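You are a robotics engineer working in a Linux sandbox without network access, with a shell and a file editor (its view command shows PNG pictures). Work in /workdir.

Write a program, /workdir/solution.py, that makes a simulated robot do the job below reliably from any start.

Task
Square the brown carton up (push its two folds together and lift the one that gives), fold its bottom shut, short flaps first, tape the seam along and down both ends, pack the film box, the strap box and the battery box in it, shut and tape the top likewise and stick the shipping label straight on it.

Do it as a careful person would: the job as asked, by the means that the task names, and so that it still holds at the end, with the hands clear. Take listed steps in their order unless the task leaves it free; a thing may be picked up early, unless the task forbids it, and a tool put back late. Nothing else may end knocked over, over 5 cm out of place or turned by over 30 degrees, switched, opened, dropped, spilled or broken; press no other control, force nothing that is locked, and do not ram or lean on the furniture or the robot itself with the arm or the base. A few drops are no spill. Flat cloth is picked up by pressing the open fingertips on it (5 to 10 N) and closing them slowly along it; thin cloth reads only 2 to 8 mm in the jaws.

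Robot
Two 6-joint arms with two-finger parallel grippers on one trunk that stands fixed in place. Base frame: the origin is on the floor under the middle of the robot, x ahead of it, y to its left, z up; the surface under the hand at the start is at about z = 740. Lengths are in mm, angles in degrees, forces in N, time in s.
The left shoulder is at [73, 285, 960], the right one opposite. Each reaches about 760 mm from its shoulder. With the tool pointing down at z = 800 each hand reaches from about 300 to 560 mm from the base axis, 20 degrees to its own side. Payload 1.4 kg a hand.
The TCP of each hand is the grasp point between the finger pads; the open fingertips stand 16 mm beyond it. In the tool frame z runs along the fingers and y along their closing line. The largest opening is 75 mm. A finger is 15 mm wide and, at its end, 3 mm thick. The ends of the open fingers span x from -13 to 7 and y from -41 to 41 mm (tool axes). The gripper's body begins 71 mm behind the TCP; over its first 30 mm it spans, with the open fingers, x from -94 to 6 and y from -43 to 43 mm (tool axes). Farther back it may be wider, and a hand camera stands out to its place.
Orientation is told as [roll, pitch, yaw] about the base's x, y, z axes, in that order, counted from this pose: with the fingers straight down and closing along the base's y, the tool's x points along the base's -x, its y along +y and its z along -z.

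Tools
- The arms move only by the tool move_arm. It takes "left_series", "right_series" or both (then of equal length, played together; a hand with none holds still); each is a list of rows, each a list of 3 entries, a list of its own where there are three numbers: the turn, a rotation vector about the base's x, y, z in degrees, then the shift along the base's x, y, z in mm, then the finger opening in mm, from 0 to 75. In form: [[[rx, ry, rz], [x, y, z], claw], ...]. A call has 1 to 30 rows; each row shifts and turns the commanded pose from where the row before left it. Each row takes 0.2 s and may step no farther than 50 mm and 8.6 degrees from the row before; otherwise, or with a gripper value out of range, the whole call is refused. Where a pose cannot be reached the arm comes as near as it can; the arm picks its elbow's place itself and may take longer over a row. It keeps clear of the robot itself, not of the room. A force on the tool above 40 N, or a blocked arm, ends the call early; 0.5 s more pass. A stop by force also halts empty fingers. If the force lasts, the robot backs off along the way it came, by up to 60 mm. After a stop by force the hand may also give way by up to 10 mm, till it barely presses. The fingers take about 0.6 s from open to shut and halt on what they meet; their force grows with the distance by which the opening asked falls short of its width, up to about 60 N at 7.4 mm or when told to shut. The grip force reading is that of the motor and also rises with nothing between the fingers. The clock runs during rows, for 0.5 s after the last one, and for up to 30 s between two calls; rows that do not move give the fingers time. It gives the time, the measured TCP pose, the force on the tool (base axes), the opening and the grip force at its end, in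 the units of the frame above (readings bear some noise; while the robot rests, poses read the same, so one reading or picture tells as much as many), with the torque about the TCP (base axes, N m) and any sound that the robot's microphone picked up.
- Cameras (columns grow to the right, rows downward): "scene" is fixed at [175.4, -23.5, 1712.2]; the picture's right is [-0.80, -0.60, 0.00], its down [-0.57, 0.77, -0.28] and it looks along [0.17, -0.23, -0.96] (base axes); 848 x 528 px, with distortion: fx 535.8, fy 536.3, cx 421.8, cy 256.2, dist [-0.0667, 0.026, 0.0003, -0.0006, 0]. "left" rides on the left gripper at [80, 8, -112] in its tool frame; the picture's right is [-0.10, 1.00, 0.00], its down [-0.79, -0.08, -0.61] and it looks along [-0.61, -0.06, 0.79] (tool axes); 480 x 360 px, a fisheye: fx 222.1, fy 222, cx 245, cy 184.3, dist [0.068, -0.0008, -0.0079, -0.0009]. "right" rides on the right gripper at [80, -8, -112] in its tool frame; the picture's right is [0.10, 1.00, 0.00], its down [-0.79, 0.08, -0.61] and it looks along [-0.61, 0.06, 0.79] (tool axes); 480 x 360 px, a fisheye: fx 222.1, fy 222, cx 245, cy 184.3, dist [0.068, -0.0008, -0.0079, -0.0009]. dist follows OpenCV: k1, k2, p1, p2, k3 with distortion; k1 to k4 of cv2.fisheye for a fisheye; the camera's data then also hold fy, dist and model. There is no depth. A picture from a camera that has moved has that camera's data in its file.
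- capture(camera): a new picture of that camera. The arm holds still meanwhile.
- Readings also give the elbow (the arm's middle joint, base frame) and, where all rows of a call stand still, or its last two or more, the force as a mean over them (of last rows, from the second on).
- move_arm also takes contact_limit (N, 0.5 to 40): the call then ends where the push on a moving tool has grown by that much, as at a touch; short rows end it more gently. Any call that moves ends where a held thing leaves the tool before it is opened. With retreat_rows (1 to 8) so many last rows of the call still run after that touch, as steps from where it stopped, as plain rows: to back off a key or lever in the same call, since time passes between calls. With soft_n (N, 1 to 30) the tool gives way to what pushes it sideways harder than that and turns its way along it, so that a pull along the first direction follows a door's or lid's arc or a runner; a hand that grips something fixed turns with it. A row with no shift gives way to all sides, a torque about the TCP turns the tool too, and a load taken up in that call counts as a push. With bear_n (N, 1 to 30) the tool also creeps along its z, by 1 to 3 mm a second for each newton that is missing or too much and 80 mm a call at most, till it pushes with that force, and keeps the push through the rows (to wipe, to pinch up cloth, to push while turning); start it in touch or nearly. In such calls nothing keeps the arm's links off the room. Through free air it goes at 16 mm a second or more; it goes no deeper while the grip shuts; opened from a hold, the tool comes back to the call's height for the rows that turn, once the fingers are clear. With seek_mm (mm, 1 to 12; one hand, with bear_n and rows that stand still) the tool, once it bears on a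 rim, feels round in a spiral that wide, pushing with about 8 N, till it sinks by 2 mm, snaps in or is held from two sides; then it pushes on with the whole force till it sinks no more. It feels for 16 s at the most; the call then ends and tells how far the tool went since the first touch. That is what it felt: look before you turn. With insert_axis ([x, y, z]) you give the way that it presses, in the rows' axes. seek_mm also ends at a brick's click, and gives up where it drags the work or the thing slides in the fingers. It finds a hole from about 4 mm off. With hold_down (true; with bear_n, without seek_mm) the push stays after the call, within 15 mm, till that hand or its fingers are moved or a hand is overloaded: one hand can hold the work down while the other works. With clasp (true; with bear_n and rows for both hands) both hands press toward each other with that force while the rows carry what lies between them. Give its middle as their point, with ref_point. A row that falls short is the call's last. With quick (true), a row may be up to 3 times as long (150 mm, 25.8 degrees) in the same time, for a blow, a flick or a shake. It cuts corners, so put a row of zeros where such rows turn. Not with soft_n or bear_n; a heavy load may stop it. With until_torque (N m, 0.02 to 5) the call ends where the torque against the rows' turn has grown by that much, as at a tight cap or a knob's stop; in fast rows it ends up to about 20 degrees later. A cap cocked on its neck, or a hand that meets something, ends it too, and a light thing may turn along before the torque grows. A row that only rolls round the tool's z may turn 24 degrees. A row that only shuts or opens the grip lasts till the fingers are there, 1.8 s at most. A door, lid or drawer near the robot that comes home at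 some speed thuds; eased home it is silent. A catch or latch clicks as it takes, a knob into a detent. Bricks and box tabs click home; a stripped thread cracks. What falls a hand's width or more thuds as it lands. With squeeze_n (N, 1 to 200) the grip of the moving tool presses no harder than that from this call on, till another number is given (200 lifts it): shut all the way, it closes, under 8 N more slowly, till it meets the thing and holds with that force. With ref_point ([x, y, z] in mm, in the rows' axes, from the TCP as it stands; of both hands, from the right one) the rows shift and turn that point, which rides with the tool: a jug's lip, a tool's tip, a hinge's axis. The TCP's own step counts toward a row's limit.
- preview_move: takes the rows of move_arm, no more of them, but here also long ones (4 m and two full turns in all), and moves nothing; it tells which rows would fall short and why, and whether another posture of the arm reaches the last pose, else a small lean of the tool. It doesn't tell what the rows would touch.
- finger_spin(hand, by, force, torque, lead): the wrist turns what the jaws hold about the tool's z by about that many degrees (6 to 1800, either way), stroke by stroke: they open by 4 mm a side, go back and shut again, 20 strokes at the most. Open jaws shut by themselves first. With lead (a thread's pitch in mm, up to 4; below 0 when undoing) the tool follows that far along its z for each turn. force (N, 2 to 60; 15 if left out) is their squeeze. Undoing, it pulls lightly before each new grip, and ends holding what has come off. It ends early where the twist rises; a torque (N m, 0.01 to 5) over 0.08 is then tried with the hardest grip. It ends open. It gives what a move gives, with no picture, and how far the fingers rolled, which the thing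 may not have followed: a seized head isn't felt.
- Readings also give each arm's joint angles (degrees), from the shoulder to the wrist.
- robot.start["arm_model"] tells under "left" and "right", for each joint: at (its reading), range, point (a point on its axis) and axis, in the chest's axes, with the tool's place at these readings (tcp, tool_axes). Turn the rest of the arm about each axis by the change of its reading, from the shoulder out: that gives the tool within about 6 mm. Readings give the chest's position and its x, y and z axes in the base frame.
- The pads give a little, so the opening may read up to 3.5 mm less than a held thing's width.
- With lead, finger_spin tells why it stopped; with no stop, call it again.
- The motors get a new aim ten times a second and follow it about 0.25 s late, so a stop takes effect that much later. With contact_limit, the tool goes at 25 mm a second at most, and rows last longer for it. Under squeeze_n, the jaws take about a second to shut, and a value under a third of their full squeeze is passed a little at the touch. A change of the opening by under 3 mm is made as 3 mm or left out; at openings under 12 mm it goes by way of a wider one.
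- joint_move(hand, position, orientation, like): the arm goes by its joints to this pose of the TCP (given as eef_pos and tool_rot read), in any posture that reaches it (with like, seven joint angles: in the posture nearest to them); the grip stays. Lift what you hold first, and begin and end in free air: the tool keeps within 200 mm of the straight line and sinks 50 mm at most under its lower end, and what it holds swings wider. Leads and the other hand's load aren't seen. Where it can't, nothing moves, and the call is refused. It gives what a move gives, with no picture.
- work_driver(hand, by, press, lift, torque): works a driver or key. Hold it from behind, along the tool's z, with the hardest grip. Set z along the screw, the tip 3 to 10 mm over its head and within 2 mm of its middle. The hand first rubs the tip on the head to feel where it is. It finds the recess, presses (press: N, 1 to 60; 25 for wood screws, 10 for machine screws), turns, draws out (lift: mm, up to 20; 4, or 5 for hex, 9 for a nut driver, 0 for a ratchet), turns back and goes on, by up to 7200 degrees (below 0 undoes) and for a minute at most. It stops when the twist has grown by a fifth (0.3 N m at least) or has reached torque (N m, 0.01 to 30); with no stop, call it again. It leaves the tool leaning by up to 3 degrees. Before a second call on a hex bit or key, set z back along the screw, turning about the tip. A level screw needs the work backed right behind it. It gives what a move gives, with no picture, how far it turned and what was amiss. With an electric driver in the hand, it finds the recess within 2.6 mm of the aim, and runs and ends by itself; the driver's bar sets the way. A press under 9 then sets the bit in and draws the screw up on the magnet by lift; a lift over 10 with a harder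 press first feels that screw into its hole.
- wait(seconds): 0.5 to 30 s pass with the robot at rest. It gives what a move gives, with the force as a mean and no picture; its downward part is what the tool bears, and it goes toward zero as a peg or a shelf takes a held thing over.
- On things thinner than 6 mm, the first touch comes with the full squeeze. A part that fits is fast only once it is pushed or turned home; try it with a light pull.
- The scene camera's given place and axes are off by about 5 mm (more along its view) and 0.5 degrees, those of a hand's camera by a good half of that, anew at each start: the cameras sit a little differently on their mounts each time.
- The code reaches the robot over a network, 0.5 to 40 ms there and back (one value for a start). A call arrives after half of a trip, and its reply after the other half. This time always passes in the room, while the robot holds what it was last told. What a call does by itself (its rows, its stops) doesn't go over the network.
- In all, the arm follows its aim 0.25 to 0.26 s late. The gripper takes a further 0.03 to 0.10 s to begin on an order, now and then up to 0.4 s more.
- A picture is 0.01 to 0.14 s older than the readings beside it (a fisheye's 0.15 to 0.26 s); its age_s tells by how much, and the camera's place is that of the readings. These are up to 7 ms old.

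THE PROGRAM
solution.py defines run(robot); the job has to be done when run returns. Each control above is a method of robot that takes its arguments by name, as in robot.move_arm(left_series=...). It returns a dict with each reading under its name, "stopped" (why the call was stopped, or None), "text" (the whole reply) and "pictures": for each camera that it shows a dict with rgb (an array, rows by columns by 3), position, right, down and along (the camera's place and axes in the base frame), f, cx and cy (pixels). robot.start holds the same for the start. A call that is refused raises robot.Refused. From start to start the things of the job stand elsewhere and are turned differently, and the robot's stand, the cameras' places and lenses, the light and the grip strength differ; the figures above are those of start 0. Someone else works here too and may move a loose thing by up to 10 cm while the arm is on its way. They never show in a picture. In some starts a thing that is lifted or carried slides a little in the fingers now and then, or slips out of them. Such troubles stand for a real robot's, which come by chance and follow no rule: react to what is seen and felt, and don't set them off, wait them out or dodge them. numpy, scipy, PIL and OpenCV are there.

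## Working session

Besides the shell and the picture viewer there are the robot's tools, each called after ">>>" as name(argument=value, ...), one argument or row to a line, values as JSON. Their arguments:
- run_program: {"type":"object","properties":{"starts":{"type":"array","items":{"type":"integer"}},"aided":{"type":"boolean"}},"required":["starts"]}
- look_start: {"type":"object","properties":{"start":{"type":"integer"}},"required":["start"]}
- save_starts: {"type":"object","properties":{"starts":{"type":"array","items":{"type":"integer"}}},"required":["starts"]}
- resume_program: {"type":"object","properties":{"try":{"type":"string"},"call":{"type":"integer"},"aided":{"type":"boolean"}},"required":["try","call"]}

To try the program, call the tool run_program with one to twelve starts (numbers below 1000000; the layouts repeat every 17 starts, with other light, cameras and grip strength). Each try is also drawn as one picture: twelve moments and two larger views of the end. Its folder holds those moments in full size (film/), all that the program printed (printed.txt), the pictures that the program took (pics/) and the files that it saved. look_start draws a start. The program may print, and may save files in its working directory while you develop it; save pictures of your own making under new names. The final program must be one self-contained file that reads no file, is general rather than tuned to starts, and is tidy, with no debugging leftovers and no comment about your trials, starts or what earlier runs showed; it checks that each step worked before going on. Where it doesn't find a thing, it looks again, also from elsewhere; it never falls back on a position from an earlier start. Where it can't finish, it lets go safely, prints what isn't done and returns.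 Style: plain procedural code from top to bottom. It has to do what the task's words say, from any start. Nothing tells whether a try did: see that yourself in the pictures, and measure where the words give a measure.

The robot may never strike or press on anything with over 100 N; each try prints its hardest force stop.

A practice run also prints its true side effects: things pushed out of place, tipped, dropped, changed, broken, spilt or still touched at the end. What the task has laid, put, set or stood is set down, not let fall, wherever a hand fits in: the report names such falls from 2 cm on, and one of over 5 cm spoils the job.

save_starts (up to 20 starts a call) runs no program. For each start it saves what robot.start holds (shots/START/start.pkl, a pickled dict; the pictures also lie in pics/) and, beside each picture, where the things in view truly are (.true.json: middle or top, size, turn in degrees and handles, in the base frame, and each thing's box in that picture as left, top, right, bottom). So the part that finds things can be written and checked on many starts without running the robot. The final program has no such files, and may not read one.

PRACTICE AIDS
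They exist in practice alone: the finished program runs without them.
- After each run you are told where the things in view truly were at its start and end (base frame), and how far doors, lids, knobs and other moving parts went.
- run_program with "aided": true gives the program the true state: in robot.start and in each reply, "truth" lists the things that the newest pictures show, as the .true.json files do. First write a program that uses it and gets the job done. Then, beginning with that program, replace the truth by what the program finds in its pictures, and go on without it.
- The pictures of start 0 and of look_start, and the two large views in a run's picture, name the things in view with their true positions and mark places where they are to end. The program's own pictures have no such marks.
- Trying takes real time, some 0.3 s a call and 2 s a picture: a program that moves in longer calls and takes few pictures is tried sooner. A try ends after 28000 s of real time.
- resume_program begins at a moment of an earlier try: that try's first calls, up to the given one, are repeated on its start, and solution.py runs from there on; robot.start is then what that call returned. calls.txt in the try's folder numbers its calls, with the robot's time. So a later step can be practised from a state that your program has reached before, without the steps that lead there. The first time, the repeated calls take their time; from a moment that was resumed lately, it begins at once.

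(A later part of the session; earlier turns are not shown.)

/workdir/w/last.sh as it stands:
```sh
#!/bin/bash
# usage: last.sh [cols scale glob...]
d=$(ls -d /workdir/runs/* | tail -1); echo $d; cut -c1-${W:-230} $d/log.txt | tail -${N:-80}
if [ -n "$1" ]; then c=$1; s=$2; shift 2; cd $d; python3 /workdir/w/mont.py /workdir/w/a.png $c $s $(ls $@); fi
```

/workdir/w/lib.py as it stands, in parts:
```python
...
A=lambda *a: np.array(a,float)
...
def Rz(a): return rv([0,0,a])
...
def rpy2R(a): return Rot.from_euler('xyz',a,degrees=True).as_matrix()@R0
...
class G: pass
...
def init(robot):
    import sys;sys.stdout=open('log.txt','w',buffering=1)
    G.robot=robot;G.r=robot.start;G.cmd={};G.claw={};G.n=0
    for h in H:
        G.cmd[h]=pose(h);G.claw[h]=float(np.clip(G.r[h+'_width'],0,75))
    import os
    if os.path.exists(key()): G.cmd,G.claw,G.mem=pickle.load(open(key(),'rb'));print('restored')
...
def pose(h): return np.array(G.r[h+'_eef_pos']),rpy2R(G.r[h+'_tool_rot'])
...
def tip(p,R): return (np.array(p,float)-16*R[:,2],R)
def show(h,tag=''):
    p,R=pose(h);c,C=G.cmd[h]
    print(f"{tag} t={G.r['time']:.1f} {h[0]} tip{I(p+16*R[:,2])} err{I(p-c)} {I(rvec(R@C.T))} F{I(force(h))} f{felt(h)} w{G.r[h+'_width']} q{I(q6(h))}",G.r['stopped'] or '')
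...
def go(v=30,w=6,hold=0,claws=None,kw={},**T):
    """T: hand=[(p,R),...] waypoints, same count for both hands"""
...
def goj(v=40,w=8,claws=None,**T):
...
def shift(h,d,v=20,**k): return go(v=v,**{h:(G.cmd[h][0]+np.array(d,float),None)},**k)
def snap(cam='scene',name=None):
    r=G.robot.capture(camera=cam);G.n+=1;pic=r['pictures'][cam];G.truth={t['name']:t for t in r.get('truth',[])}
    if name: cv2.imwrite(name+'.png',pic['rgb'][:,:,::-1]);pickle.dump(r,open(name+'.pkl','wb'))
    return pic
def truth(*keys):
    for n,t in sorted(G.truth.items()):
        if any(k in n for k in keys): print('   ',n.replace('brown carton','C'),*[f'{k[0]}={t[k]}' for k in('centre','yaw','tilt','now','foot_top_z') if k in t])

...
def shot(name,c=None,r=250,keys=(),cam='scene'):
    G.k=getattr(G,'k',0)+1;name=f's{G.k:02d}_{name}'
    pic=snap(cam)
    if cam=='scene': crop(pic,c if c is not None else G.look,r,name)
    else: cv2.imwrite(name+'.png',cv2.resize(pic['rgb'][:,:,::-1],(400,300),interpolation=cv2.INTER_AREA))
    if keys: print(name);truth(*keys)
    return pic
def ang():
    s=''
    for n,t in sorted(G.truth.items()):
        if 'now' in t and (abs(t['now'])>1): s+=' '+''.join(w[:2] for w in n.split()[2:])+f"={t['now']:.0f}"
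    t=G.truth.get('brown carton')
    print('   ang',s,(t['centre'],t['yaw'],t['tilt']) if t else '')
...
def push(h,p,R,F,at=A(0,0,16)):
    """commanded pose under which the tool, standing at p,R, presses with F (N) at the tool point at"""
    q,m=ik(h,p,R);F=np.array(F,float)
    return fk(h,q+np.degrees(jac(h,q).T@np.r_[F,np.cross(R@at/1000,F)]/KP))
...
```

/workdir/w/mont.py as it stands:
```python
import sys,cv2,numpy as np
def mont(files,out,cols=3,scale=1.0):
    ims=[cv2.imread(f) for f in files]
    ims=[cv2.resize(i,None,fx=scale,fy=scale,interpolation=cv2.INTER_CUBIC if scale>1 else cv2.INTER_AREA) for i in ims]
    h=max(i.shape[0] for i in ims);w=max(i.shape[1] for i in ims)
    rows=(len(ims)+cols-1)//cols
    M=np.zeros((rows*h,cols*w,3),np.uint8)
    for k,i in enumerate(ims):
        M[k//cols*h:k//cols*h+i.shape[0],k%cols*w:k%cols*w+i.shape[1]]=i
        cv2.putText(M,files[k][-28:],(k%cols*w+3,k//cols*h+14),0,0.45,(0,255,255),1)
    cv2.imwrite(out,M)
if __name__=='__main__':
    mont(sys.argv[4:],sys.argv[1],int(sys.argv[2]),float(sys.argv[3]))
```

```bash
cd /workdir; cat > solution.py <<'E'
import sys; sys.path.insert(0,'/workdir/w')
from lib import *
def run(robot):
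    init(robot)
    t={t['name']:t for t in robot.start['truth']}['brown carton inside']
    Z=Rz(t['yaw']+90);c=A(*t['top'][:2],740)+Z@A(45,0,0);G.look=c+A(0,-20,60)
    W=lambda x,y,z: c+Z@A(x,y,z)
    RL=Z@rpy2R([-12,-15,0]);RR=Z@rpy2R([12,-15,0])
    goj(left=tip(W(0,125,60),RL),right=tip(W(0,-275,60),RR),claws=dict(left=0,right=0))
    go(v=15,left=tip(W(0,122,-8),RL),right=tip(W(0,-272,-8),RR),hold=2)
    def both(a,F,d=0,tl=-12,tr=12,v=6,up=10,pic=True):
        r=np.radians(a);RL=Z@rpy2R([tl,-15,0]);RR=Z@rpy2R([tr,-15,0]);Fy,Fz=F*np.cos(np.radians(d)),F*np.sin(np.radians(d))
        go(v=v,w=3,left=push('left',*tip(W(0,113-Fy*.35,1),RL),Z@A(0,-Fy,-5)),right=push('right',*tip(W(0,-113-150*np.cos(r)+Fy*.35,150*np.sin(r)-4+up),RR),Z@A(0,Fy,-Fz)),hold=1)
        if pic: show('left');show('right');shot(f'a{a}');ang()
    both(2,5,up=0,pic=False);both(2,18,v=10,up=0,pic=False);both(10,18,4);both(20,16,10);both(30,12,18);both(45,8,28,-20,8);both(60,6,38,-25,0);both(75,5,45,-30,-8,up=5);both(90,5,52,-35,-15,up=0)
    go(v=10,left=tip(W(-20,140,100),Z@rpy2R([-35,-15,0])))
    shot('free');ang()
    for a in (105,120):
        r=np.radians(a)
        go(v=6,w=3,right=push('right',*tip(W(0,-113-150*np.cos(r),150*np.sin(r)-8),Z@rpy2R([-20,-15,0])),Z@A(0,2.5,-3)),hold=1);show('right');shot(f'a{a}');ang()
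    go(v=8,right=tip(W(0,-110,150),Z@rpy2R([-20,-15,0])));shift('right',[0,-60,40],hold=2);shot('rel');ang()
E
```

```text
(no output)
```

>>> run_program(
  starts=[15],
  aided=true,
)

```text
start 15: the program ran to its end; ended at 35 s after 27 calls; force stops 0; side effects: none; picture: runs/013_start15/film.png
truly, at the start (base frame, mm): film box middle [684.0, 59.0, 759.0], turned 25.0 degrees; brown carton inside top [466.0, -91.0, 818.0], turned -99.0 degrees; strap box middle [438.0, 132.0, 760.0], turned -30.0 degrees; battery box middle [488.0, 291.0, 755.0], turned -56.0 degrees; shipping label middle [651.0, 192.0, 815.0], turned -80.0 degrees; brown carton front bottom flap middle [422.0, -84.0, 742.0], turned to 0.0 degrees (shut 90.0, open 0.0); brown carton left bottom flap middle [432.0, -50.0, 748.0], turned to 0.0 degrees (shut 90.0, open 0.0); brown carton back bottom flap middle [398.0, -232.0, 751.0], turned to 0.0 degrees (shut 90.0, open 0.0); brown carton right bottom flap middle [397.0, -268.0, 744.0], turned to -0.0 degrees (shut 90.0, open 0.0); brown carton left wall middle [516.0, -64.0, 748.0], turned to 2.0 degrees (shut 90.0, open 0.0); brown carton back wall middle [486.0, -246.0, 751.0], turned to 178.0 degrees (shut 90.0, open 0.0); brown carton right wall middle [481.0, -281.0, 744.0], turned to 2.0 degrees (shut 90.0, open 0.0); brown carton left top flap middle [599.0, -77.0, 748.0], turned to 0.0 degrees (shut 90.0, open 0.0); brown carton front top flap middle [598.0, -113.0, 742.0], turned to 0.0 degrees (shut 90.0, open 0.0); label feeder middle [676.0, 196.0, 777.0], turned -80.0 degrees; brown carton back top flap middle [574.0, -261.0, 751.0], turned to 0.0 degrees (shut 90.0, open 0.0)
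truly, at the end (base frame, mm): film box middle [685.0, 64.0, 759.0], turned 23.0 degrees; brown carton inside top [468.0, -67.0, 818.0], turned -100.0 degrees; strap box middle [438.0, 132.0, 760.0], turned -30.0 degrees; battery box middle [488.0, 291.0, 755.0], turned -56.0 degrees; shipping label middle [651.0, 192.0, 815.0], turned -80.0 degrees; brown carton left wall middle [524.0, -3.0, 809.0], turned to 58.8 degrees (shut 90.0, open 0.0); brown carton left bottom flap middle [441.0, 11.0, 809.0], turned to 0.0 degrees (shut 90.0, open 0.0); brown carton back wall middle [499.0, -151.0, 874.0], turned to 121.2 degrees (shut 90.0, open 0.0); brown carton right wall middle [487.0, -223.0, 807.0], turned to 58.8 degrees (shut 90.0, open 0.0); brown carton left top flap middle [608.0, -18.0, 808.0], turned to 1.4 degrees (shut 90.0, open 0.0); brown carton back top flap middle [587.0, -166.0, 874.0], turned to 0.0 degrees (shut 90.0, open 0.0); brown carton right top flap middle [571.0, -237.0, 807.0], turned to -0.0 degrees (shut 90.0, open 0.0); brown carton back bottom flap middle [412.0, -136.0, 874.0], turned to 0.0 degrees (shut 90.0, open 0.0); brown carton right bottom flap middle [403.0, -209.0, 807.0], turned to -0.0 degrees (shut 90.0, open 0.0); brown carton front bottom flap middle [425.0, -60.0, 742.0], turned to 0.0 degrees (shut 90.0, open 0.0); brown carton front top flap middle [600.0, -90.0, 742.0], turned to 0.0 degrees (shut 90.0, open 0.0)
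truly, parts that move: brown carton front bottom flap turns from 90 (shut) to 0 (open) degrees: 0 at the start, 0 to 0 on the way, 0 at the end; brown carton left bottom flap turns from 90 (shut) to 0 (open) degrees: 0 at the start, 0 to 0 on the way, 0 at the end; brown carton back bottom flap turns from 90 (shut) to 0 (open) degrees: 0 at the start, 0 to 0 on the way, 0 at the end; brown carton right bottom flap turns from 90 (shut) to 0 (open) degrees: -0 at the start, -0 to -0 on the way, -0 at the end; brown carton left wall turns from 90 (shut) to 0 (open) degrees: 2 at the start, 2 to 114.2 on the way, 58.8 at the end; brown carton back wall turns from 90 (shut) to 0 (open) degrees: 178 at the start, 65.8 to 178 on the way, 121.2 at the end; brown carton right wall turns from 90 (shut) to 0 (open) degrees: 2 at the start, 2 to 114.2 on the way, 58.8 at the end; brown carton left top flap turns from 90 (shut) to 0 (open) degrees: 0 at the start, 0 to 1.5 on the way, 1.4 at the end
```

```bash
cd /workdir; W=150 w/last.sh 4 0.7 's*.png'
```

```text
/workdir/runs/013_start15
 t=10.9 l tip[522 1 743] err[39 97 -13] [16 -3 7] F[-9 23 5] f[ -2.6 -16.6  -5.2] w0.0 q[29 68 50 44 82 18] 
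 t=10.9 r tip[474 -346 763] err[9 -89 -24] [-17 -2 -5] F[-1 -20 -2] f[ 0.3 15.3  3.7] w0.0 q[-13 39 100 25 74 -4] 
   ang  bawa=171 lewa=9 riwa=9 
 t=12.5 l tip[523 2 743] err[34 84 -7] [13 -3 6] F[-8 22 4] f[ -2.2 -14.5  -5.2] w0.0 q[29 68 50 44 82 18] 
 t=12.5 r tip[470 -342 784] err[6 -79 -21] [-15 -2 -4] F[-2 -17 -1] f[ 0.3 13.5  3.3] w0.0 q[-12 37 99 30 75 -4] 
   ang  bawa=162 lewa=18 riwa=18 
 t=14.4 l tip[523 4 742] err[25 58 3] [9 -3 4] F[2 11 4] f[ -1.5 -10.3  -5.1] w0.0 q[28 68 50 44 82 18] 
 t=14.4 r tip[471 -336 807] err[4 -59 -14] [-11 -1 -3] F[-3 -12 0] f[-0.2  9.9  2.5] w0.0 q[-11 34 97 34 76 -2] 
   ang  bawa=153 lewa=27 riwa=27 
 t=16.5 l tip[524 6 742] err[20 26 11] [4 -3 3] F[8 2 6] f[-0.8 -6.8 -4.8] w0.0 q[26 67 55 39 75 17] 
 t=16.5 r tip[474 -314 838] err[2 -38 -9] [-6 0 -2] F[-1 -8 0] f[-0.5  5.9  2.3] w0.0 q[-6 31 94 41 82 3] 
   ang  bawa=136 lewa=44 riwa=44 
 t=18.5 l tip[525 7 741] err[17 10 16] [1 -2 2] F[8 1 5] f[-0.4 -4.4 -4.6] w0.0 q[24 66 57 36 70 16] 
 t=18.5 r tip[480 -282 866] err[0 -25 -1] [-4 0 -1] F[-2 -6 1] f[-0.4  3.9  0.3] w0.0 q[2 31 87 48 92 10] 
   ang  bawa=118 lewa=62 riwa=62 
 t=20.5 l tip[525 8 741] err[15 2 18] [-1 -2 2] F[7 0 5] f[-0.4 -2.7 -4.3] w0.0 q[23 66 60 33 64 15] 
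 t=20.5 r tip[488 -237 884] err[0 -12 8] [-1 -1 0] F[-10 -5 -1] f[-0.5  1.3 -2.5] w0.0 q[10 33 79 54 100 19] 
   ang  bawa=98 lewa=82 riwa=82 
 t=22.6 l tip[525 8 740] err[14 -1 20] [0 -3 1] F[3 0 4] f[-0.8 -2.6 -3.5] w0.0 q[22 66 61 31 60 14] 
 t=22.6 r tip[495 -198 884] err[1 -10 11] [-1 -1 0] F[-9 -5 1] f[-0.2  0.7 -3.1] w0.0 q[18 42 66 64 107 27] 
   ang  bawa=81 lewa=99 riwa=99 
   ang  bawa=82 lewa=98 riwa=98 
 t=27.9 r tip[500 -169 877] err[-1 -15 12] [-2 0 0] F[-12 -8 -1] f[-0.2  1.2 -2.8] w0.0 q[23 52 50 75 113 34] 
   ang  bawa=73 letofl=2 lewa=107 riwa=107 
 t=30.0 r tip[503 -152 873] err[-4 -34 23] [-5 1 0] F[-11 -13 2] f[ 0.3  3.7 -4.9] w0.0 q[25 61 34 85 116 36] 
   ang  bawa=66 letofl=1 lewa=114 riwa=114 
   ang  bawa=121 letofl=1 lewa=59 riwa=59 
```

View /workdir/w/a.png

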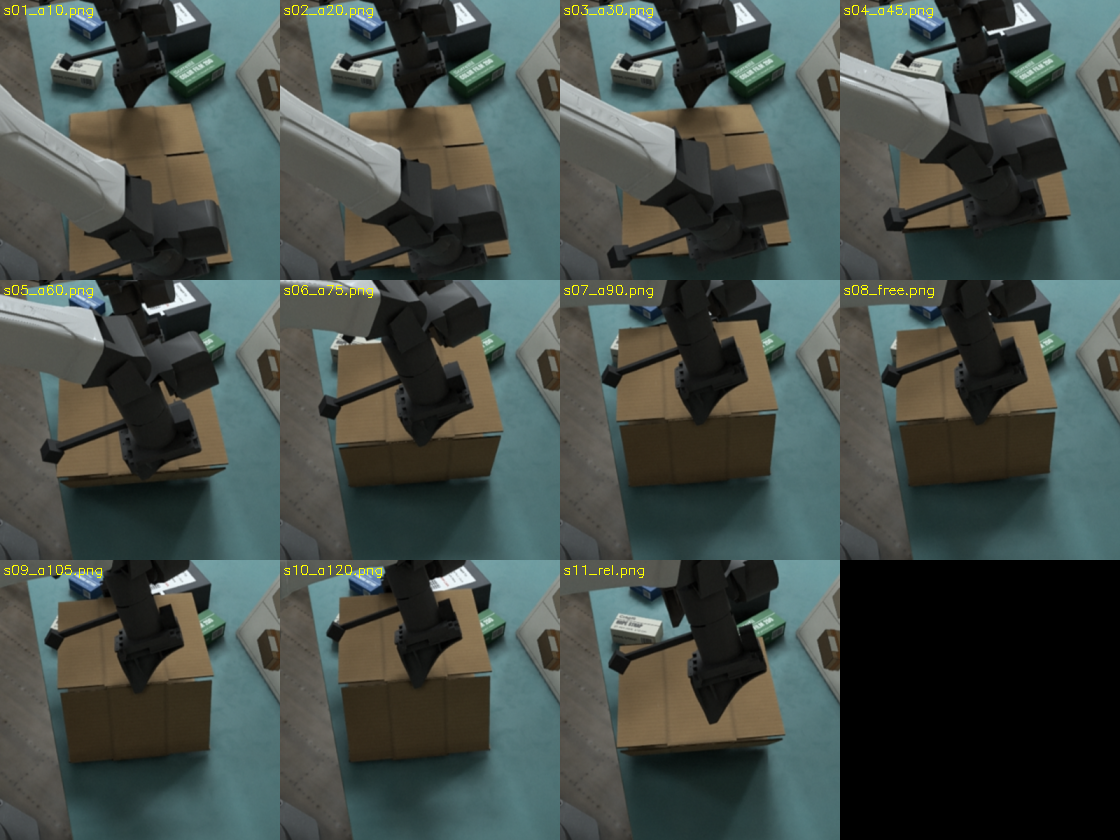

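```bash
cd /workdir; cat > solution.py <<'E'
import sys; sys.path.insert(0,'/workdir/w')
from lib import *
def run(robot):
    init(robot)
    t={t['name']:t for t in robot.start['truth']}['brown carton inside']
    Z=Rz(t['yaw']+90);c=A(*t['top'][:2],740)+Z@A(45,0,0)
    W=lambda x,y,z: c+Z@A(x,y,z)
    RL=Z@rpy2R([0,-15,0])
    goj(left=tip(W(0,70,60),RL),right=tip(W(0,-200,60),RL),claws=dict(left=0,right=0))
    go(v=15,left=tip(W(0,70,-12),RL),right=tip(W(0,-200,-12),RL),hold=2);show('left');show('right')
    c=A(430,-200,740);Z=Rz(0);RL=rpy2R([0,-15,0])
    go(v=15,left=tip(W(0,70,-12),RL),right=tip(W(0,-200,-12),RL),hold=2);show('left');show('right')
    go(v=20,left=tip(W(0,70,60),RL),right=tip(W(0,-200,60),RL));G.look=c+A(0,20,60)
    shot('drag');ang()
    t=G.truth['brown carton inside'];Z=Rz(t['yaw']+90);c=A(*t['top'][:2],740)+Z@A(45,0,0)
    RL=Z@rpy2R([-12,-15,0]);RR=Z@rpy2R([12,-15,0])
    goj(left=tip(W(0,125,60),RL),right=tip(W(0,-275,60),RR),claws=dict(left=0,right=0))
    go(v=15,left=tip(W(0,122,-8),RL),right=tip(W(0,-272,-8),RR),hold=2)
    def both(a,F,d=0,tl=-12,tr=12,v=6,up=10,pic=False):
        r=np.radians(a);RL=Z@rpy2R([tl,-15,0]);RR=Z@rpy2R([tr,-15,0]);Fy,Fz=F*np.cos(np.radians(d)),F*np.sin(np.radians(d))
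        go(v=v,w=3,left=push('left',*tip(W(0,113-Fy*.35,1),RL),Z@A(0,-Fy,-5)),right=push('right',*tip(W(0,-113-150*np.cos(r)+Fy*.35,150*np.sin(r)-4+up),RR),Z@A(0,Fy,-Fz)),hold=1)
        if pic: show('left');show('right');shot(f'a{a}');ang()
    both(2,5,up=0);both(2,18,v=10,up=0);both(10,18,4);both(20,16,10);both(30,12,18);both(45,8,28,-20,8);both(60,6,38,-25,0);both(75,5,45,-30,-8,up=5);both(85,5,52,-35,-15,up=0,pic=True)
    go(v=10,left=tip(W(-20,140,100),Z@rpy2R([-35,-15,0])))
    go(left=tip(W(-50,350,200),Z@rpy2R([0,-15,0])))
    def at(a,F=(0,2.5,-3),dz=-8,tr=-20):
        r=np.radians(a)
        go(v=6,w=3,right=push('right',*tip(W(0,-113-150*np.cos(r),150*np.sin(r)+dz),Z@rpy2R([tr,-15,0])),Z@A(*F)),hold=1)
    def rel():
        at(70,(0,0,0));at(50,(0,-2,0),tr=0);at(40,(0,-2,0),tr=10);snap();ang()
    snap();ang();rel()
    at(60,tr=0);at(75,tr=-8);at(90);snap();ang();robot.wait(seconds=20);rel()
    at(60,tr=0);at(75,tr=-8);at(90);at(105);at(120,(0,2,-3),tr=-10);at(135,(0,1,-3),tr=-10);show('right');shot('135');ang();at(110);at(90);rel();shot('rel')
E
```

```text
(no output)
```

>>> run_program(
  starts=[15],
  aided=true,
)

```text
start 15: the program ran to its end; ended at 103 s after 47 calls; force stops 0; side effects: none; picture: runs/014_start15/film.png
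truly, at the start (base frame, mm): film box middle [684.0, 59.0, 759.0], turned 25.0 degrees; brown carton inside top [466.0, -91.0, 818.0], turned -99.0 degrees; strap box middle [438.0, 132.0, 760.0], turned -30.0 degrees; battery box middle [488.0, 291.0, 755.0], turned -56.0 degrees; shipping label middle [651.0, 192.0, 815.0], turned -80.0 degrees; brown carton front bottom flap middle [422.0, -84.0, 742.0], turned to 0.0 degrees (shut 90.0, open 0.0); brown carton left bottom flap middle [432.0, -50.0, 748.0], turned to 0.0 degrees (shut 90.0, open 0.0); brown carton back bottom flap middle [398.0, -232.0, 751.0], turned to 0.0 degrees (shut 90.0, open 0.0); brown carton right bottom flap middle [397.0, -268.0, 744.0], turned to -0.0 degrees (shut 90.0, open 0.0); brown carton left wall middle [516.0, -64.0, 748.0], turned to 2.0 degrees (shut 90.0, open 0.0); brown carton back wall middle [486.0, -246.0, 751.0], turned to 178.0 degrees (shut 90.0, open 0.0); brown carton right wall middle [481.0, -281.0, 744.0], turned to 2.0 degrees (shut 90.0, open 0.0); brown carton left top flap middle [599.0, -77.0, 748.0], turned to 0.0 degrees (shut 90.0, open 0.0); brown carton front top flap middle [598.0, -113.0, 742.0], turned to 0.0 degrees (shut 90.0, open 0.0); label feeder middle [676.0, 196.0, 777.0], turned -80.0 degrees; brown carton back top flap middle [574.0, -261.0, 751.0], turned to 0.0 degrees (shut 90.0, open 0.0)
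truly, at the end (base frame, mm): film box middle [703.0, 102.0, 759.0], turned 2.0 degrees; brown carton inside top [478.0, 10.0, 818.0], turned -106.0 degrees; strap box middle [440.0, 159.0, 760.0], turned -16.0 degrees; battery box middle [488.0, 291.0, 755.0], turned -56.0 degrees; shipping label middle [651.0, 192.0, 815.0], turned -80.0 degrees; brown carton right top flap middle [550.0, -204.0, 744.0], turned to -0.0 degrees (shut 90.0, open 0.0); brown carton right wall middle [468.0, -180.0, 744.0], turned to 2.0 degrees (shut 90.0, open 0.0); red tape gun middle [564.0, -516.0, 769.0], turned 10.0 degrees; brown carton back wall middle [478.0, -146.0, 751.0], turned to 178.0 degrees (shut 90.0, open 0.0); brown carton back top flap middle [563.0, -171.0, 751.0], turned to 0.0 degrees (shut 90.0, open 0.0); brown carton right bottom flap middle [387.0, -156.0, 744.0], turned to 0.1 degrees (shut 90.0, open 0.0); label feeder middle [676.0, 196.0, 777.0], turned -80.0 degrees; brown carton back bottom flap middle [393.0, -121.0, 751.0], turned to 0.0 degrees (shut 90.0, open 0.0); brown carton left bottom flap middle [449.0, 55.0, 748.0], turned to 0.1 degrees (shut 90.0, open 0.0); brown carton left wall middle [531.0, 31.0, 748.0], turned to 2.0 degrees (shut 90.0, open 0.0); brown carton front bottom flap middle [435.0, 23.0, 742.0], turned to 0.1 degrees (shut 90.0, open 0.0)
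truly, parts that move: brown carton front bottom flap turns from 90 (shut) to 0 (open) degrees: 0 at the start, 0 to 0.1 on the way, 0.1 at the end; brown carton left bottom flap turns from 90 (shut) to 0 (open) degrees: 0 at the start, 0 to 0.3 on the way, 0.1 at the end; brown carton back bottom flap turns from 90 (shut) to 0 (open) degrees: 0 at the start, 0 to 0 on the way, 0 at the end; brown carton right bottom flap turns from 90 (shut) to 0 (open) degrees: -0 at the start, -0 to 0.1 on the way, 0.1 at the end; brown carton left wall turns from 90 (shut) to 0 (open) degrees: 2 at the start, 2 to 2 on the way, 2 at the end; brown carton back wall turns from 90 (shut) to 0 (open) degrees: 178 at the start, 178 to 178 on the way, 178 at the end; brown carton right wall turns from 90 (shut) to 0 (open) degrees: 2 at the start, 2 to 2 on the way, 2 at the end; brown carton left top flap turns from 90 (shut) to 0 (open) degrees: 0 at the start, -0.2 to 0 on the way, -0.2 at the end
```

```bash
cd /workdir; W=150 w/last.sh 4 0.7 's*.png'
```

```text
/workdir/runs/014_start15
UNREACH left [517.3 -28.3 815.5] (array([35.7, 79.3, 13.8, 73.5, 96.7, 25.9]), np.float64(-14.640501260849124))
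NOTE ["left hand out of reach, approached as far as the arm can: row 9 (row 9: the arm can't take that pose from this posture; short by 35.0 mm and 2.
UNREACH left [517.3 -28.3 743.5] [35.7 87.  13.8 65.8 96.7 25.9] -7.7
NOTE ["left hand out of reach, approached as far as the arm can: row 3 (row 3: the arm can't take that pose from this posture; short by 8.0 mm and 0.0
 t=3.7 l tip[507 -8 784] err[0 0 0] [0 0 0] F[3 -2 0] f[ 0.1 -0.1 -0. ] w0.0 q[34 78 19 71 96 25] 
 t=3.7 r tip[485 -294 777] err[0 0 0] [0 0 0] F[0 1 3] f[-0.   0.   0.2] w0.0 q[1 38 98 29 92 10] 
UNREACH left [ 425.9 -130.   743.5] [ 49.6  86.9  13.8  69.5 101.4  48.7] -12.9
NOTE ["left hand out of reach, approached as far as the arm can: row 6 (row 6: the arm can't take that pose from this posture; short by 7.0 mm and 0.0
 t=5.4 l tip[469 -69 760] err[0 0 0] [0 0 0] F[-2 2 2] f[ 0.3 -0.2 -0.1] w0.0 q[42 82 16 70 99 36] 
 t=5.4 r tip[454 -354 746] err[0 0 0] [0 0 0] F[1 1 3] f[ 0.  -0.1 -0.3] w0.0 q[-8 38 106 21 90 -3] 
UNREACH left [ 425.9 -130.   815.5] [ 49.6  79.3  13.8  77.1 101.4  48.7] -19.8
NOTE ["left hand out of reach, approached as far as the arm can: row 1 (row 1: the arm can't take that pose from this posture; short by 9.0 mm and 1.0
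   ang  bawa=178 lewa=2 riwa=2 
 t=26.8 l tip[510 -25 751] err[4 -29 29] [-6 -2 0] F[8 -5 4] f[-0.3  4.3 -3.1] w0.0 q[24 65 64 25 56 18] 
 t=26.8 r tip[480 -213 876] err[-11 -7 4] [1 1 1] F[-9 -5 -2] f[-0.1 -0.3 -0.8] w0.0 q[16 38 74 60 105 24] 
   ang  bawa=178 lewa=2 riwa=2 
   ang  bawa=178 lewa=2 riwa=2 
   ang  bawa=178 lewa=2 riwa=2 
   ang  bawa=178 lewa=2 riwa=2 
   ang  bawa=178 lewa=2 riwa=2 
 t=89.5 r tip[491 -115 835] err[-12 -12 7] [0 1 0] F[-10 -6 -1] f[ 0.1 -0.2 -1.5] w0.0 q[26 53 57 65 105 34] 
   ang  bawa=178 lewa=2 riwa=2 
   ang  bawa=178 lewa=2 riwa=2 
```

View /workdir/w/a.png

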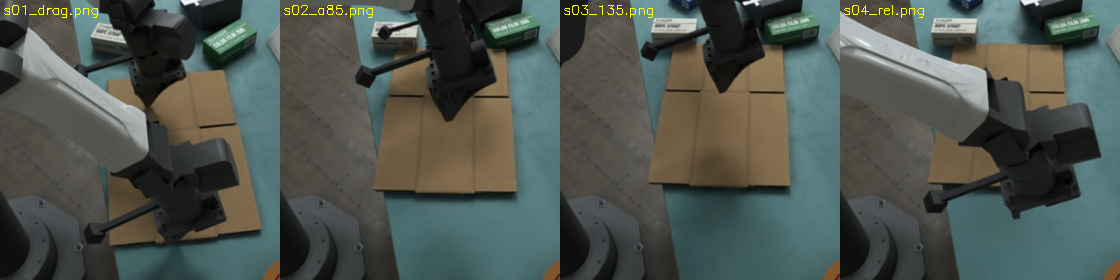

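```bash
cd /workdir; python3 - <<'E'
s=open('solution.py').read()
a=s.index("    RL=Z@rpy2R([0,-15,0])");b=s.index("    shot('drag')")
s=s[:a]+'''    R=Z@rpy2R([0,-5,0])
    goj(right=tip(W(0,-75,60),R),left=(A(300,150,950),rpy2R([0,-20,0])))
    go(v=15,right=tip(W(0,-75,-8),R),hold=2);show('right')
    c=A(410,-170,740);Z=Rz(0);R=rpy2R([0,-5,0])
    go(v=15,w=3,right=tip(W(0,-75,-3),R),hold=2);show('right')
    go(v=20,right=tip(W(0,-75,60),R));G.look=c+A(0,20,60)
'''+s[b:]
open('solution.py','w').write(s)
E
```

```text
(no output)
```

>>> run_program(
  starts=[15],
  aided=true,
)

```text
start 15: the program ran to its end; ended at 104 s after 47 calls; force stops 0; side effects: none; picture: runs/015_start15/film.png
truly, at the start (base frame, mm): film box middle [684.0, 59.0, 759.0], turned 25.0 degrees; brown carton inside top [466.0, -91.0, 818.0], turned -99.0 degrees; strap box middle [438.0, 132.0, 760.0], turned -30.0 degrees; battery box middle [488.0, 291.0, 755.0], turned -56.0 degrees; shipping label middle [651.0, 192.0, 815.0], turned -80.0 degrees; brown carton front bottom flap middle [422.0, -84.0, 742.0], turned to 0.0 degrees (shut 90.0, open 0.0); brown carton left bottom flap middle [432.0, -50.0, 748.0], turned to 0.0 degrees (shut 90.0, open 0.0); brown carton back bottom flap middle [398.0, -232.0, 751.0], turned to 0.0 degrees (shut 90.0, open 0.0); brown carton right bottom flap middle [397.0, -268.0, 744.0], turned to -0.0 degrees (shut 90.0, open 0.0); brown carton left wall middle [516.0, -64.0, 748.0], turned to 2.0 degrees (shut 90.0, open 0.0); brown carton back wall middle [486.0, -246.0, 751.0], turned to 178.0 degrees (shut 90.0, open 0.0); brown carton right wall middle [481.0, -281.0, 744.0], turned to 2.0 degrees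 (shut 90.0, open 0.0); brown carton left top flap middle [599.0, -77.0, 748.0], turned to 0.0 degrees (shut 90.0, open 0.0); brown carton front top flap middle [598.0, -113.0, 742.0], turned to 0.0 degrees (shut 90.0, open 0.0); label feeder middle [676.0, 196.0, 777.0], turned -80.0 degrees; brown carton back top flap middle [574.0, -261.0, 751.0], turned to 0.0 degrees (shut 90.0, open 0.0)
truly, at the end (base frame, mm): film box middle [684.0, 59.0, 759.0], turned 25.0 degrees; brown carton inside top [381.0, -22.0, 819.0], turned -91.0 degrees; strap box middle [438.0, 133.0, 760.0], turned -28.0 degrees; battery box middle [488.0, 291.0, 755.0], turned -56.0 degrees; shipping label middle [651.0, 192.0, 815.0], turned -80.0 degrees; red tape gun middle [564.0, -516.0, 769.0], turned 10.0 degrees; brown carton right wall middle [423.0, -208.0, 744.0], turned to 2.0 degrees (shut 90.0, open 0.0); brown carton right bottom flap middle [338.0, -207.0, 744.0], turned to -0.3 degrees (shut 90.0, open 0.0); brown carton right top flap middle [507.0, -209.0, 745.0], turned to 0.4 degrees (shut 90.0, open 0.0); brown carton back wall middle [423.0, -173.0, 751.0], turned to 178.0 degrees (shut 90.0, open 0.0); brown carton left wall middle [426.0, 12.0, 748.0], turned to 2.0 degrees (shut 90.0, open 0.0); brown carton back bottom flap middle [334.0, -171.0, 751.0], turned to 0.6 degrees (shut 90.0, open 0.0); brown carton back top flap middle [512.0, -174.0, 751.0], turned to -0.1 degrees (shut 90.0, open 0.0); brown carton left bottom flap middle [341.0, 14.0, 748.0], turned to 1.0 degrees (shut 90.0, open 0.0); brown carton left top flap middle [511.0, 11.0, 748.0], turned to -0.1 degrees (shut 90.0, open 0.0); brown carton front bottom flap middle [337.0, -21.0, 742.0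], turned to -0.7 degrees (shut 90.0, open 0.0)
truly, parts that move: brown carton front bottom flap turns from 90 (shut) to 0 (open) degrees: 0 at the start, -0.7 to 0 on the way, -0.7 at the end; brown carton left bottom flap turns from 90 (shut) to 0 (open) degrees: 0 at the start, 0 to 1 on the way, 1 at the end; brown carton back bottom flap turns from 90 (shut) to 0 (open) degrees: 0 at the start, 0 to 0.6 on the way, 0.6 at the end; brown carton right bottom flap turns from 90 (shut) to 0 (open) degrees: -0 at the start, -0.3 to -0 on the way, -0.3 at the end; brown carton left wall turns from 90 (shut) to 0 (open) degrees: 2 at the start, 2 to 2.1 on the way, 2 at the end; brown carton back wall turns from 90 (shut) to 0 (open) degrees: 178 at the start, 177.9 to 178 on the way, 178 at the end; brown carton right wall turns from 90 (shut) to 0 (open) degrees: 2 at the start, 2 to 2.1 on the way, 2 at the end; brown carton left top flap turns from 90 (shut) to 0 (open) degrees: 0 at the start, -0.1 to 0 on the way, -0.1 at the end
```

```bash
cd /workdir; W=150 w/last.sh 4 0.7 's*.png'
```

```text
/workdir/runs/015_start15
 t=3.9 r tip[502 -168 753] err[3 3 21] [1 -1 0] F[0 1 6] f[ 1.   0.2 -7.6] w75.0 q[15 57 68 50 92 24] 
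 t=6.4 r tip[441 -232 752] err[29 12 15] [1 -6 0] F[7 4 7] f[-1.3 -0.8 -5.9] w74.9 q[9 38 104 28 90 9] 
   ang  bawa=178 lewa=2 riwa=2 
 t=29.4 l tip[450 -57 741] err[13 -2 17] [-2 0 2] F[6 1 7] f[ 0.6 -3.4 -5.5] w0.0 q[32 56 83 13 64 30] 
 t=29.4 r tip[417 -374 919] err[-9 -96 42] [-20 1 -2] F[-7 -22 9] f[ 1.7 18.  -8.2] w0.0 q[3 19 97 53 123 8] 
   ang  bawa=178 lewa=2 riwa=2 
NOTE ['heard: thud']
   ang  bawa=178 lewa=2 riwa=2 
   ang  bawa=178 lewa=2 
   ang  bawa=178 lewa=2 riwa=2 
   ang  bawa=178 lewa=2 
 t=91.1 r tip[432 -171 836] err[-5 -3 6] [0 1 1] F[-5 -4 1] f[ 1.3 -0.3 -2.9] w0.0 q[22 33 91 49 104 28] 
   ang  bawa=178 lewa=2 riwa=2 
   ang  bawa=178 lewa=2 
```

View /workdir/w/a.png

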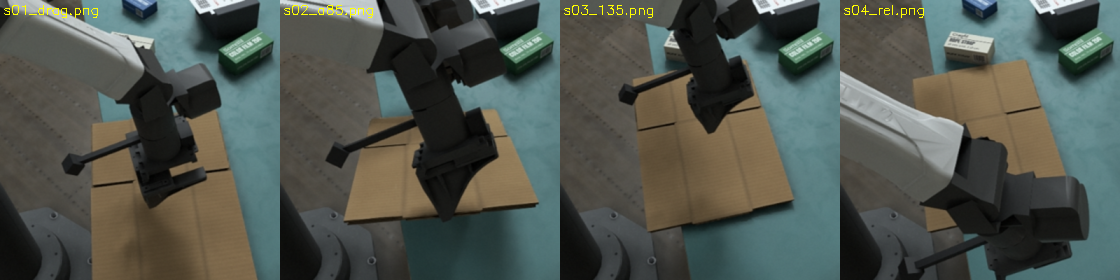

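```bash
cd /workdir; cat > solution.py <<'E'
import sys; sys.path.insert(0,'/workdir/w')
from lib import *
def run(robot):
    init(robot)
    goj(left=(A(300,150,950),rpy2R([0,-20,0])),right=(A(300,-350,950),rpy2R([0,-20,0])),claws=dict(left=0,right=0));snap()
    for tl,tr,F in [(-12,12,18),(-4,4,18),(-22,4,18),(-22,12,18),(-22,22,18),(-4,22,18),(-35,0,18),(-35,12,18),(-22,4,10),(-22,4,26),(-12,12,26),(-12,12,10)]:
        t=G.truth['brown carton inside'];Z=Rz(t['yaw']+90);c=A(*t['top'][:2],740)+Z@A(45,0,0)
        W=lambda x,y,z: c+Z@A(x,y,z)
        RL=Z@rpy2R([tl,-15,0]);RR=Z@rpy2R([tr,-15,0])
        goj(left=tip(W(0,130,40),RL),right=tip(W(0,-280,40),RR))
        go(v=15,left=tip(W(0,128,-8),RL),right=tip(W(0,-278,-8),RR),hold=2)
        def both(a,F,d=0,v=6,up=10):
            r=np.radians(a);Fy,Fz=F*np.cos(np.radians(d)),F*np.sin(np.radians(d))
            go(v=v,w=3,left=push('left',*tip(W(0,113-Fy*.35,1),RL),Z@A(0,-Fy,-5)),right=push('right',*tip(W(0,-113-150*np.cos(r)+Fy*.35,150*np.sin(r)-4+up),RR),Z@A(0,Fy,-Fz)),hold=1)
        both(2,5,up=0);both(2,F,v=15,up=0);z0=pose('right')[0][2];both(10,F,4);z1=pose('right')[0][2];snap()
        print(tl,tr,F,round(z0-756),round(z1-756),end='');ang()
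        both(2,F,up=0);both(2,0,v=15,up=0)
        go(v=15,left=tip(W(0,130,40),RL),right=tip(W(0,-280,40),RR));snap()
E
```

```text
(no output)
```

>>> run_program(
  starts=[15,7],
  aided=true,
)

```text
start 15: the program ran to its end; ended at 176 s after 122 calls; force stops 0; side effects: none; picture: runs/016_start15/film.png
truly, at the start (base frame, mm): film box middle [684.0, 59.0, 759.0], turned 25.0 degrees; brown carton inside top [466.0, -91.0, 818.0], turned -99.0 degrees; strap box middle [438.0, 132.0, 760.0], turned -30.0 degrees; battery box middle [488.0, 291.0, 755.0], turned -56.0 degrees; shipping label middle [651.0, 192.0, 815.0], turned -80.0 degrees; brown carton front bottom flap middle [422.0, -84.0, 742.0], turned to 0.0 degrees (shut 90.0, open 0.0); brown carton left bottom flap middle [432.0, -50.0, 748.0], turned to 0.0 degrees (shut 90.0, open 0.0); brown carton back bottom flap middle [398.0, -232.0, 751.0], turned to 0.0 degrees (shut 90.0, open 0.0); brown carton right bottom flap middle [397.0, -268.0, 744.0], turned to -0.0 degrees (shut 90.0, open 0.0); brown carton left wall middle [516.0, -64.0, 748.0], turned to 2.0 degrees (shut 90.0, open 0.0); brown carton back wall middle [486.0, -246.0, 751.0], turned to 178.0 degrees (shut 90.0, open 0.0); brown carton right wall middle [481.0, -281.0, 744.0], turned to 2.0 degrees (shut 90.0, open 0.0); brown carton left top flap middle [599.0, -77.0, 748.0], turned to 0.0 degrees (shut 90.0, open 0.0); brown carton front top flap middle [598.0, -113.0, 742.0], turned to 0.0 degrees (shut 90.0, open 0.0); label feeder middle [676.0, 196.0, 777.0], turned -80.0 degrees; brown carton back top flap middle [574.0, -261.0, 751.0], turned to 0.0 degrees (shut 90.0, open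 0.0)
truly, at the end (base frame, mm): film box middle [689.0, 85.0, 759.0], turned 6.0 degrees; brown carton inside top [473.0, -59.0, 818.0], turned -89.0 degrees; strap box middle [438.0, 132.0, 760.0], turned -30.0 degrees; battery box middle [488.0, 291.0, 755.0], turned -56.0 degrees; shipping label middle [651.0, 192.0, 815.0], turned -80.0 degrees; brown carton left wall middle [517.0, -23.0, 748.0], turned to 2.0 degrees (shut 90.0, open 0.0); brown carton right wall middle [521.0, -243.0, 744.0], turned to 2.0 degrees (shut 90.0, open 0.0); brown carton right bottom flap middle [436.0, -245.0, 744.0], turned to -0.0 degrees (shut 90.0, open 0.0); brown carton left bottom flap middle [432.0, -25.0, 748.0], turned to 0.0 degrees (shut 90.0, open 0.0); brown carton left top flap middle [602.0, -22.0, 748.0], turned to 0.0 degrees (shut 90.0, open 0.0); brown carton back wall middle [520.0, -208.0, 751.0], turned to 178.0 degrees (shut 90.0, open 0.0); brown carton right top flap middle [606.0, -242.0, 744.0], turned to -0.0 degrees (shut 90.0, open 0.0); brown carton back bottom flap middle [431.0, -210.0, 751.0], turned to 0.2 degrees (shut 90.0, open 0.0); brown carton front bottom flap middle [429.0, -60.0, 742.0], turned to 0.1 degrees (shut 90.0, open 0.0); brown carton front top flap middle [606.0, -57.0, 742.0], turned to 0.1 degrees (shut 90.0, open 0.0); brown carton back top flap middle [609.0, -207.0, 751.0], turned to 0.2 degrees (shut 90.0, open 0.0)
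truly, parts that move: brown carton front bottom flap turns from 90 (shut) to 0 (open) degrees: 0 at the start, 0 to 0.1 on the way, 0.1 at the end; brown carton left bottom flap turns from 90 (shut) to 0 (open) degrees: 0 at the start, 0 to 0 on the way, 0 at the end; brown carton back bottom flap turns from 90 (shut) to 0 (open) degrees: 0 at the start, 0 to 0.2 on the way, 0.2 at the end; brown carton right bottom flap turns from 90 (shut) to 0 (open) degrees: -0 at the start, -0.1 to -0 on the way, -0 at the end; brown carton left wall turns from 90 (shut) to 0 (open) degrees: 2 at the start, 2 to 8.9 on the way, 2 at the end; brown carton back wall turns from 90 (shut) to 0 (open) degrees: 178 at the start, 171.1 to 178 on the way, 178 at the end; brown carton right wall turns from 90 (shut) to 0 (open) degrees: 2 at the start, 2 to 8.9 on the way, 2 at the end; brown carton left top flap turns from 90 (shut) to 0 (open) degrees: 0 at the start, 0 to 0 on the way, 0 at the end

start 7: the program ran to its end; ended at 179 s after 122 calls; force stops 1, the hardest at 40 N; side effects: none; picture: runs/016_start7/film.png
truly, at the start (base frame, mm): brown carton middle [391.0, -138.0, 742.0], turned -86.0 degrees; film box middle [529.0, 60.0, 759.0], turned 175.0 degrees; brown carton inside top [346.0, -141.0, 818.0], turned -86.0 degrees; strap box middle [367.0, 78.0, 760.0], turned 55.0 degrees; battery box middle [363.0, 308.0, 755.0], turned 100.0 degrees; shipping label middle [500.0, 229.0, 815.0], turned -72.0 degrees; brown carton left bottom flap middle [304.0, -109.0, 748.0], turned to 0.0 degrees (shut 90.0, open 0.0); brown carton front bottom flap middle [302.0, -144.0, 742.0], turned to 0.0 degrees (shut 90.0, open 0.0); brown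 carton left wall middle [388.0, -103.0, 748.0], turned to 2.0 degrees (shut 90.0, open 0.0); label feeder middle [525.0, 237.0, 777.0], turned -72.0 degrees; brown carton left top flap middle [473.0, -97.0, 748.0], turned to 0.0 degrees (shut 90.0, open 0.0); brown carton front top flap middle [480.0, -132.0, 742.0], turned to 0.0 degrees (shut 90.0, open 0.0); brown carton back bottom flap middle [313.0, -294.0, 751.0], turned to 0.0 degrees (shut 90.0, open 0.0); brown carton back wall middle [401.0, -287.0, 751.0], turned to 178.0 degrees (shut 90.0, open 0.0); brown carton back top flap middle [490.0, -281.0, 751.0], turned to 0.0 degrees (shut 90.0, open 0.0); carton leaflet middle [739.0, -113.0, 873.0], turned -79.0 degrees
truly, at the end (base frame, mm): brown carton middle [340.0, 124.0, 742.0], turned -92.0 degrees; film box middle [541.0, 92.0, 759.0], turned 146.0 degrees; brown carton inside top [296.0, 126.0, 818.0], turned -92.0 degrees; strap box middle [379.0, 275.0, 760.0], turned -13.0 degrees; battery box middle [376.0, 344.0, 755.0], turned 88.0 degrees; shipping label middle [500.0, 229.0, 815.0], turned -72.0 degrees; brown carton left wall middle [342.0, 159.0, 748.0], turned to 2.0 degrees (shut 90.0, open 0.0); brown carton left bottom flap middle [257.0, 163.0, 748.0], turned to 0.0 degrees (shut 90.0, open 0.0); brown carton right wall middle [333.0, -61.0, 744.0], turned to 2.0 degrees (shut 90.0, open 0.0); brown carton left top flap middle [426.0, 156.0, 748.0], turned to -0.0 degrees (shut 90.0, open 0.0); brown carton right bottom flap middle [248.0, -57.0, 744.0], turned to 0.0 degrees (shut 90.0, open 0.0); brown carton front bottom flap middle [251.0, 128.0, 742.0], turned to 0.1 degrees (shut 90.0, open 0.0); brown carton back wall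 middle [334.0, -26.0, 751.0], turned to 178.0 degrees (shut 90.0, open 0.0); brown carton front top flap middle [429.0, 120.0, 742.0], turned to 0.4 degrees (shut 90.0, open 0.0); brown carton back bottom flap middle [245.0, -22.0, 751.0], turned to 0.2 degrees (shut 90.0, open 0.0); brown carton back top flap middle [423.0, -29.0, 751.0], turned to 0.2 degrees (shut 90.0, open 0.0)
truly, parts that move: brown carton left bottom flap turns from 90 (shut) to 0 (open) degrees: 0 at the start, 0 to 0 on the way, 0 at the end; brown carton front bottom flap turns from 90 (shut) to 0 (open) degrees: 0 at the start, 0 to 0.1 on the way, 0.1 at the end; brown carton left wall turns from 90 (shut) to 0 (open) degrees: 2 at the start, 2 to 11 on the way, 2 at the end; brown carton left top flap turns from 90 (shut) to 0 (open) degrees: 0 at the start, 0 to 0 on the way, -0 at the end; brown carton front top flap turns from 90 (shut) to 0 (open) degrees: 0 at the start, 0 to 0.6 on the way, 0.4 at the end; brown carton back bottom flap turns from 90 (shut) to 0 (open) degrees: 0 at the start, 0 to 0.2 on the way, 0.2 at the end; brown carton back wall turns from 90 (shut) to 0 (open) degrees: 178 at the start, 169 to 178 on the way, 178 at the end; brown carton back top flap turns from 90 (shut) to 0 (open) degrees: 0 at the start, 0 to 0.2 on the way, 0.2 at the end
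```

```bash
cd /workdir; cut -c1-120 runs/016*/log.txt runs/017*/log.txt
```

```text
-12 12 18 4 21   ang  bawa=171 lewa=9 riwa=9 
-4 4 18 4 19   ang  bawa=178 lewa=2 riwa=2 
-22 4 18 2 20   ang  bawa=172 lewa=8 riwa=8 
-22 12 18 5 21   ang  bawa=172 lewa=8 riwa=8 
-22 22 18 1 18   ang  bawa=178 lewa=2 
-4 22 18 1 19   ang  bawa=178 lewa=2 riwa=2 
-35 0 18 4 15   ang  bawa=178 lewa=2 riwa=2 
-35 12 18 4 21   ang  bawa=172 lewa=8 riwa=8 
-22 4 10 5 14   ang  bawa=178 lewa=2 riwa=2 
-22 4 26 4 22   ang  bawa=171 lewa=9 riwa=9 
-12 12 26 6 22   ang  bawa=172 lewa=8 riwa=8 
-12 12 10 4 17   ang  bawa=178 lewa=2 riwa=2 
-12 12 18 0 23   ang  bawa=178 lewa=2 ([390.0, -143.0, 749.0], -85.0, 4)
-4 4 18 -2 23   ang  bawa=178 lewa=2 ([390.0, -145.0, 749.0], -85.0, 4)
-22 4 18 -2 22   ang  bawa=178 lewa=2 ([390.0, -145.0, 749.0], -85.0, 4)
-22 12 18 0 22   ang  bawa=178 lewa=2 ([384.0, -149.0, 749.0], -83.0, 3)
-22 22 18 2 22   ang  bawa=178 lewa=2 ([383.0, -152.0, 748.0], -81.0, 3)
-4 22 18 2 19   ang  bawa=178 lewa=2 ([387.0, -160.0, 747.0], -80.0, 3)
-35 0 18 0 16   ang  bawa=178 lewa=2 ([356.0, -58.0, 742.0], -89.0, 0)
-35 12 18 12 38   ang  bawa=178 lewa=2 ([342.0, 17.0, 742.0], -90.0, 0)
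-22 4 10 2 30   ang  bawa=178 lewa=2 ([350.0, 62.0, 742.0], -91.0, 0)
-22 4 26 45 71   ang  bawa=178 lewa=2 ([346.0, 116.0, 742.0], -93.0, 0)
STOP stopped in row 6 (right hand): the force on the tool passed its limit at 40 N (the readings are from after the stop
NOTE ['stops so far: 1, the hardest at 40 N']
NOTE ['stops so far: 1, the hardest at 40 N']
NOTE ['stops so far: 1, the hardest at 40 N']
-12 12 26 4 26   ang  bawa=169 lewa=11 ([335.0, 109.0, 743.0], -95.0, 1)
NOTE ['stops so far: 1, the hardest at 40 N']
NOTE ['stops so far: 1, the hardest at 40 N']
NOTE ['stops so far: 1, the hardest at 40 N']
NOTE ['stops so far: 1, the hardest at 40 N']
NOTE ['stops so far: 1, the hardest at 40 N']
NOTE ['stops so far: 1, the hardest at 40 N']
NOTE ['stops so far: 1, the hardest at 40 N']
NOTE ['stops so far: 1, the hardest at 40 N']
-12 12 10 20 47   ang  bawa=178 lewa=2 ([340.0, 124.0, 742.0], -92.0, 0)
NOTE ['stops so far: 1, the hardest at 40 N']
NOTE ['stops so far: 1, the hardest at 40 N']
NOTE ['stops so far: 1, the hardest at 40 N']cut: 'runs/017*/log.txt': No such file or directory
```

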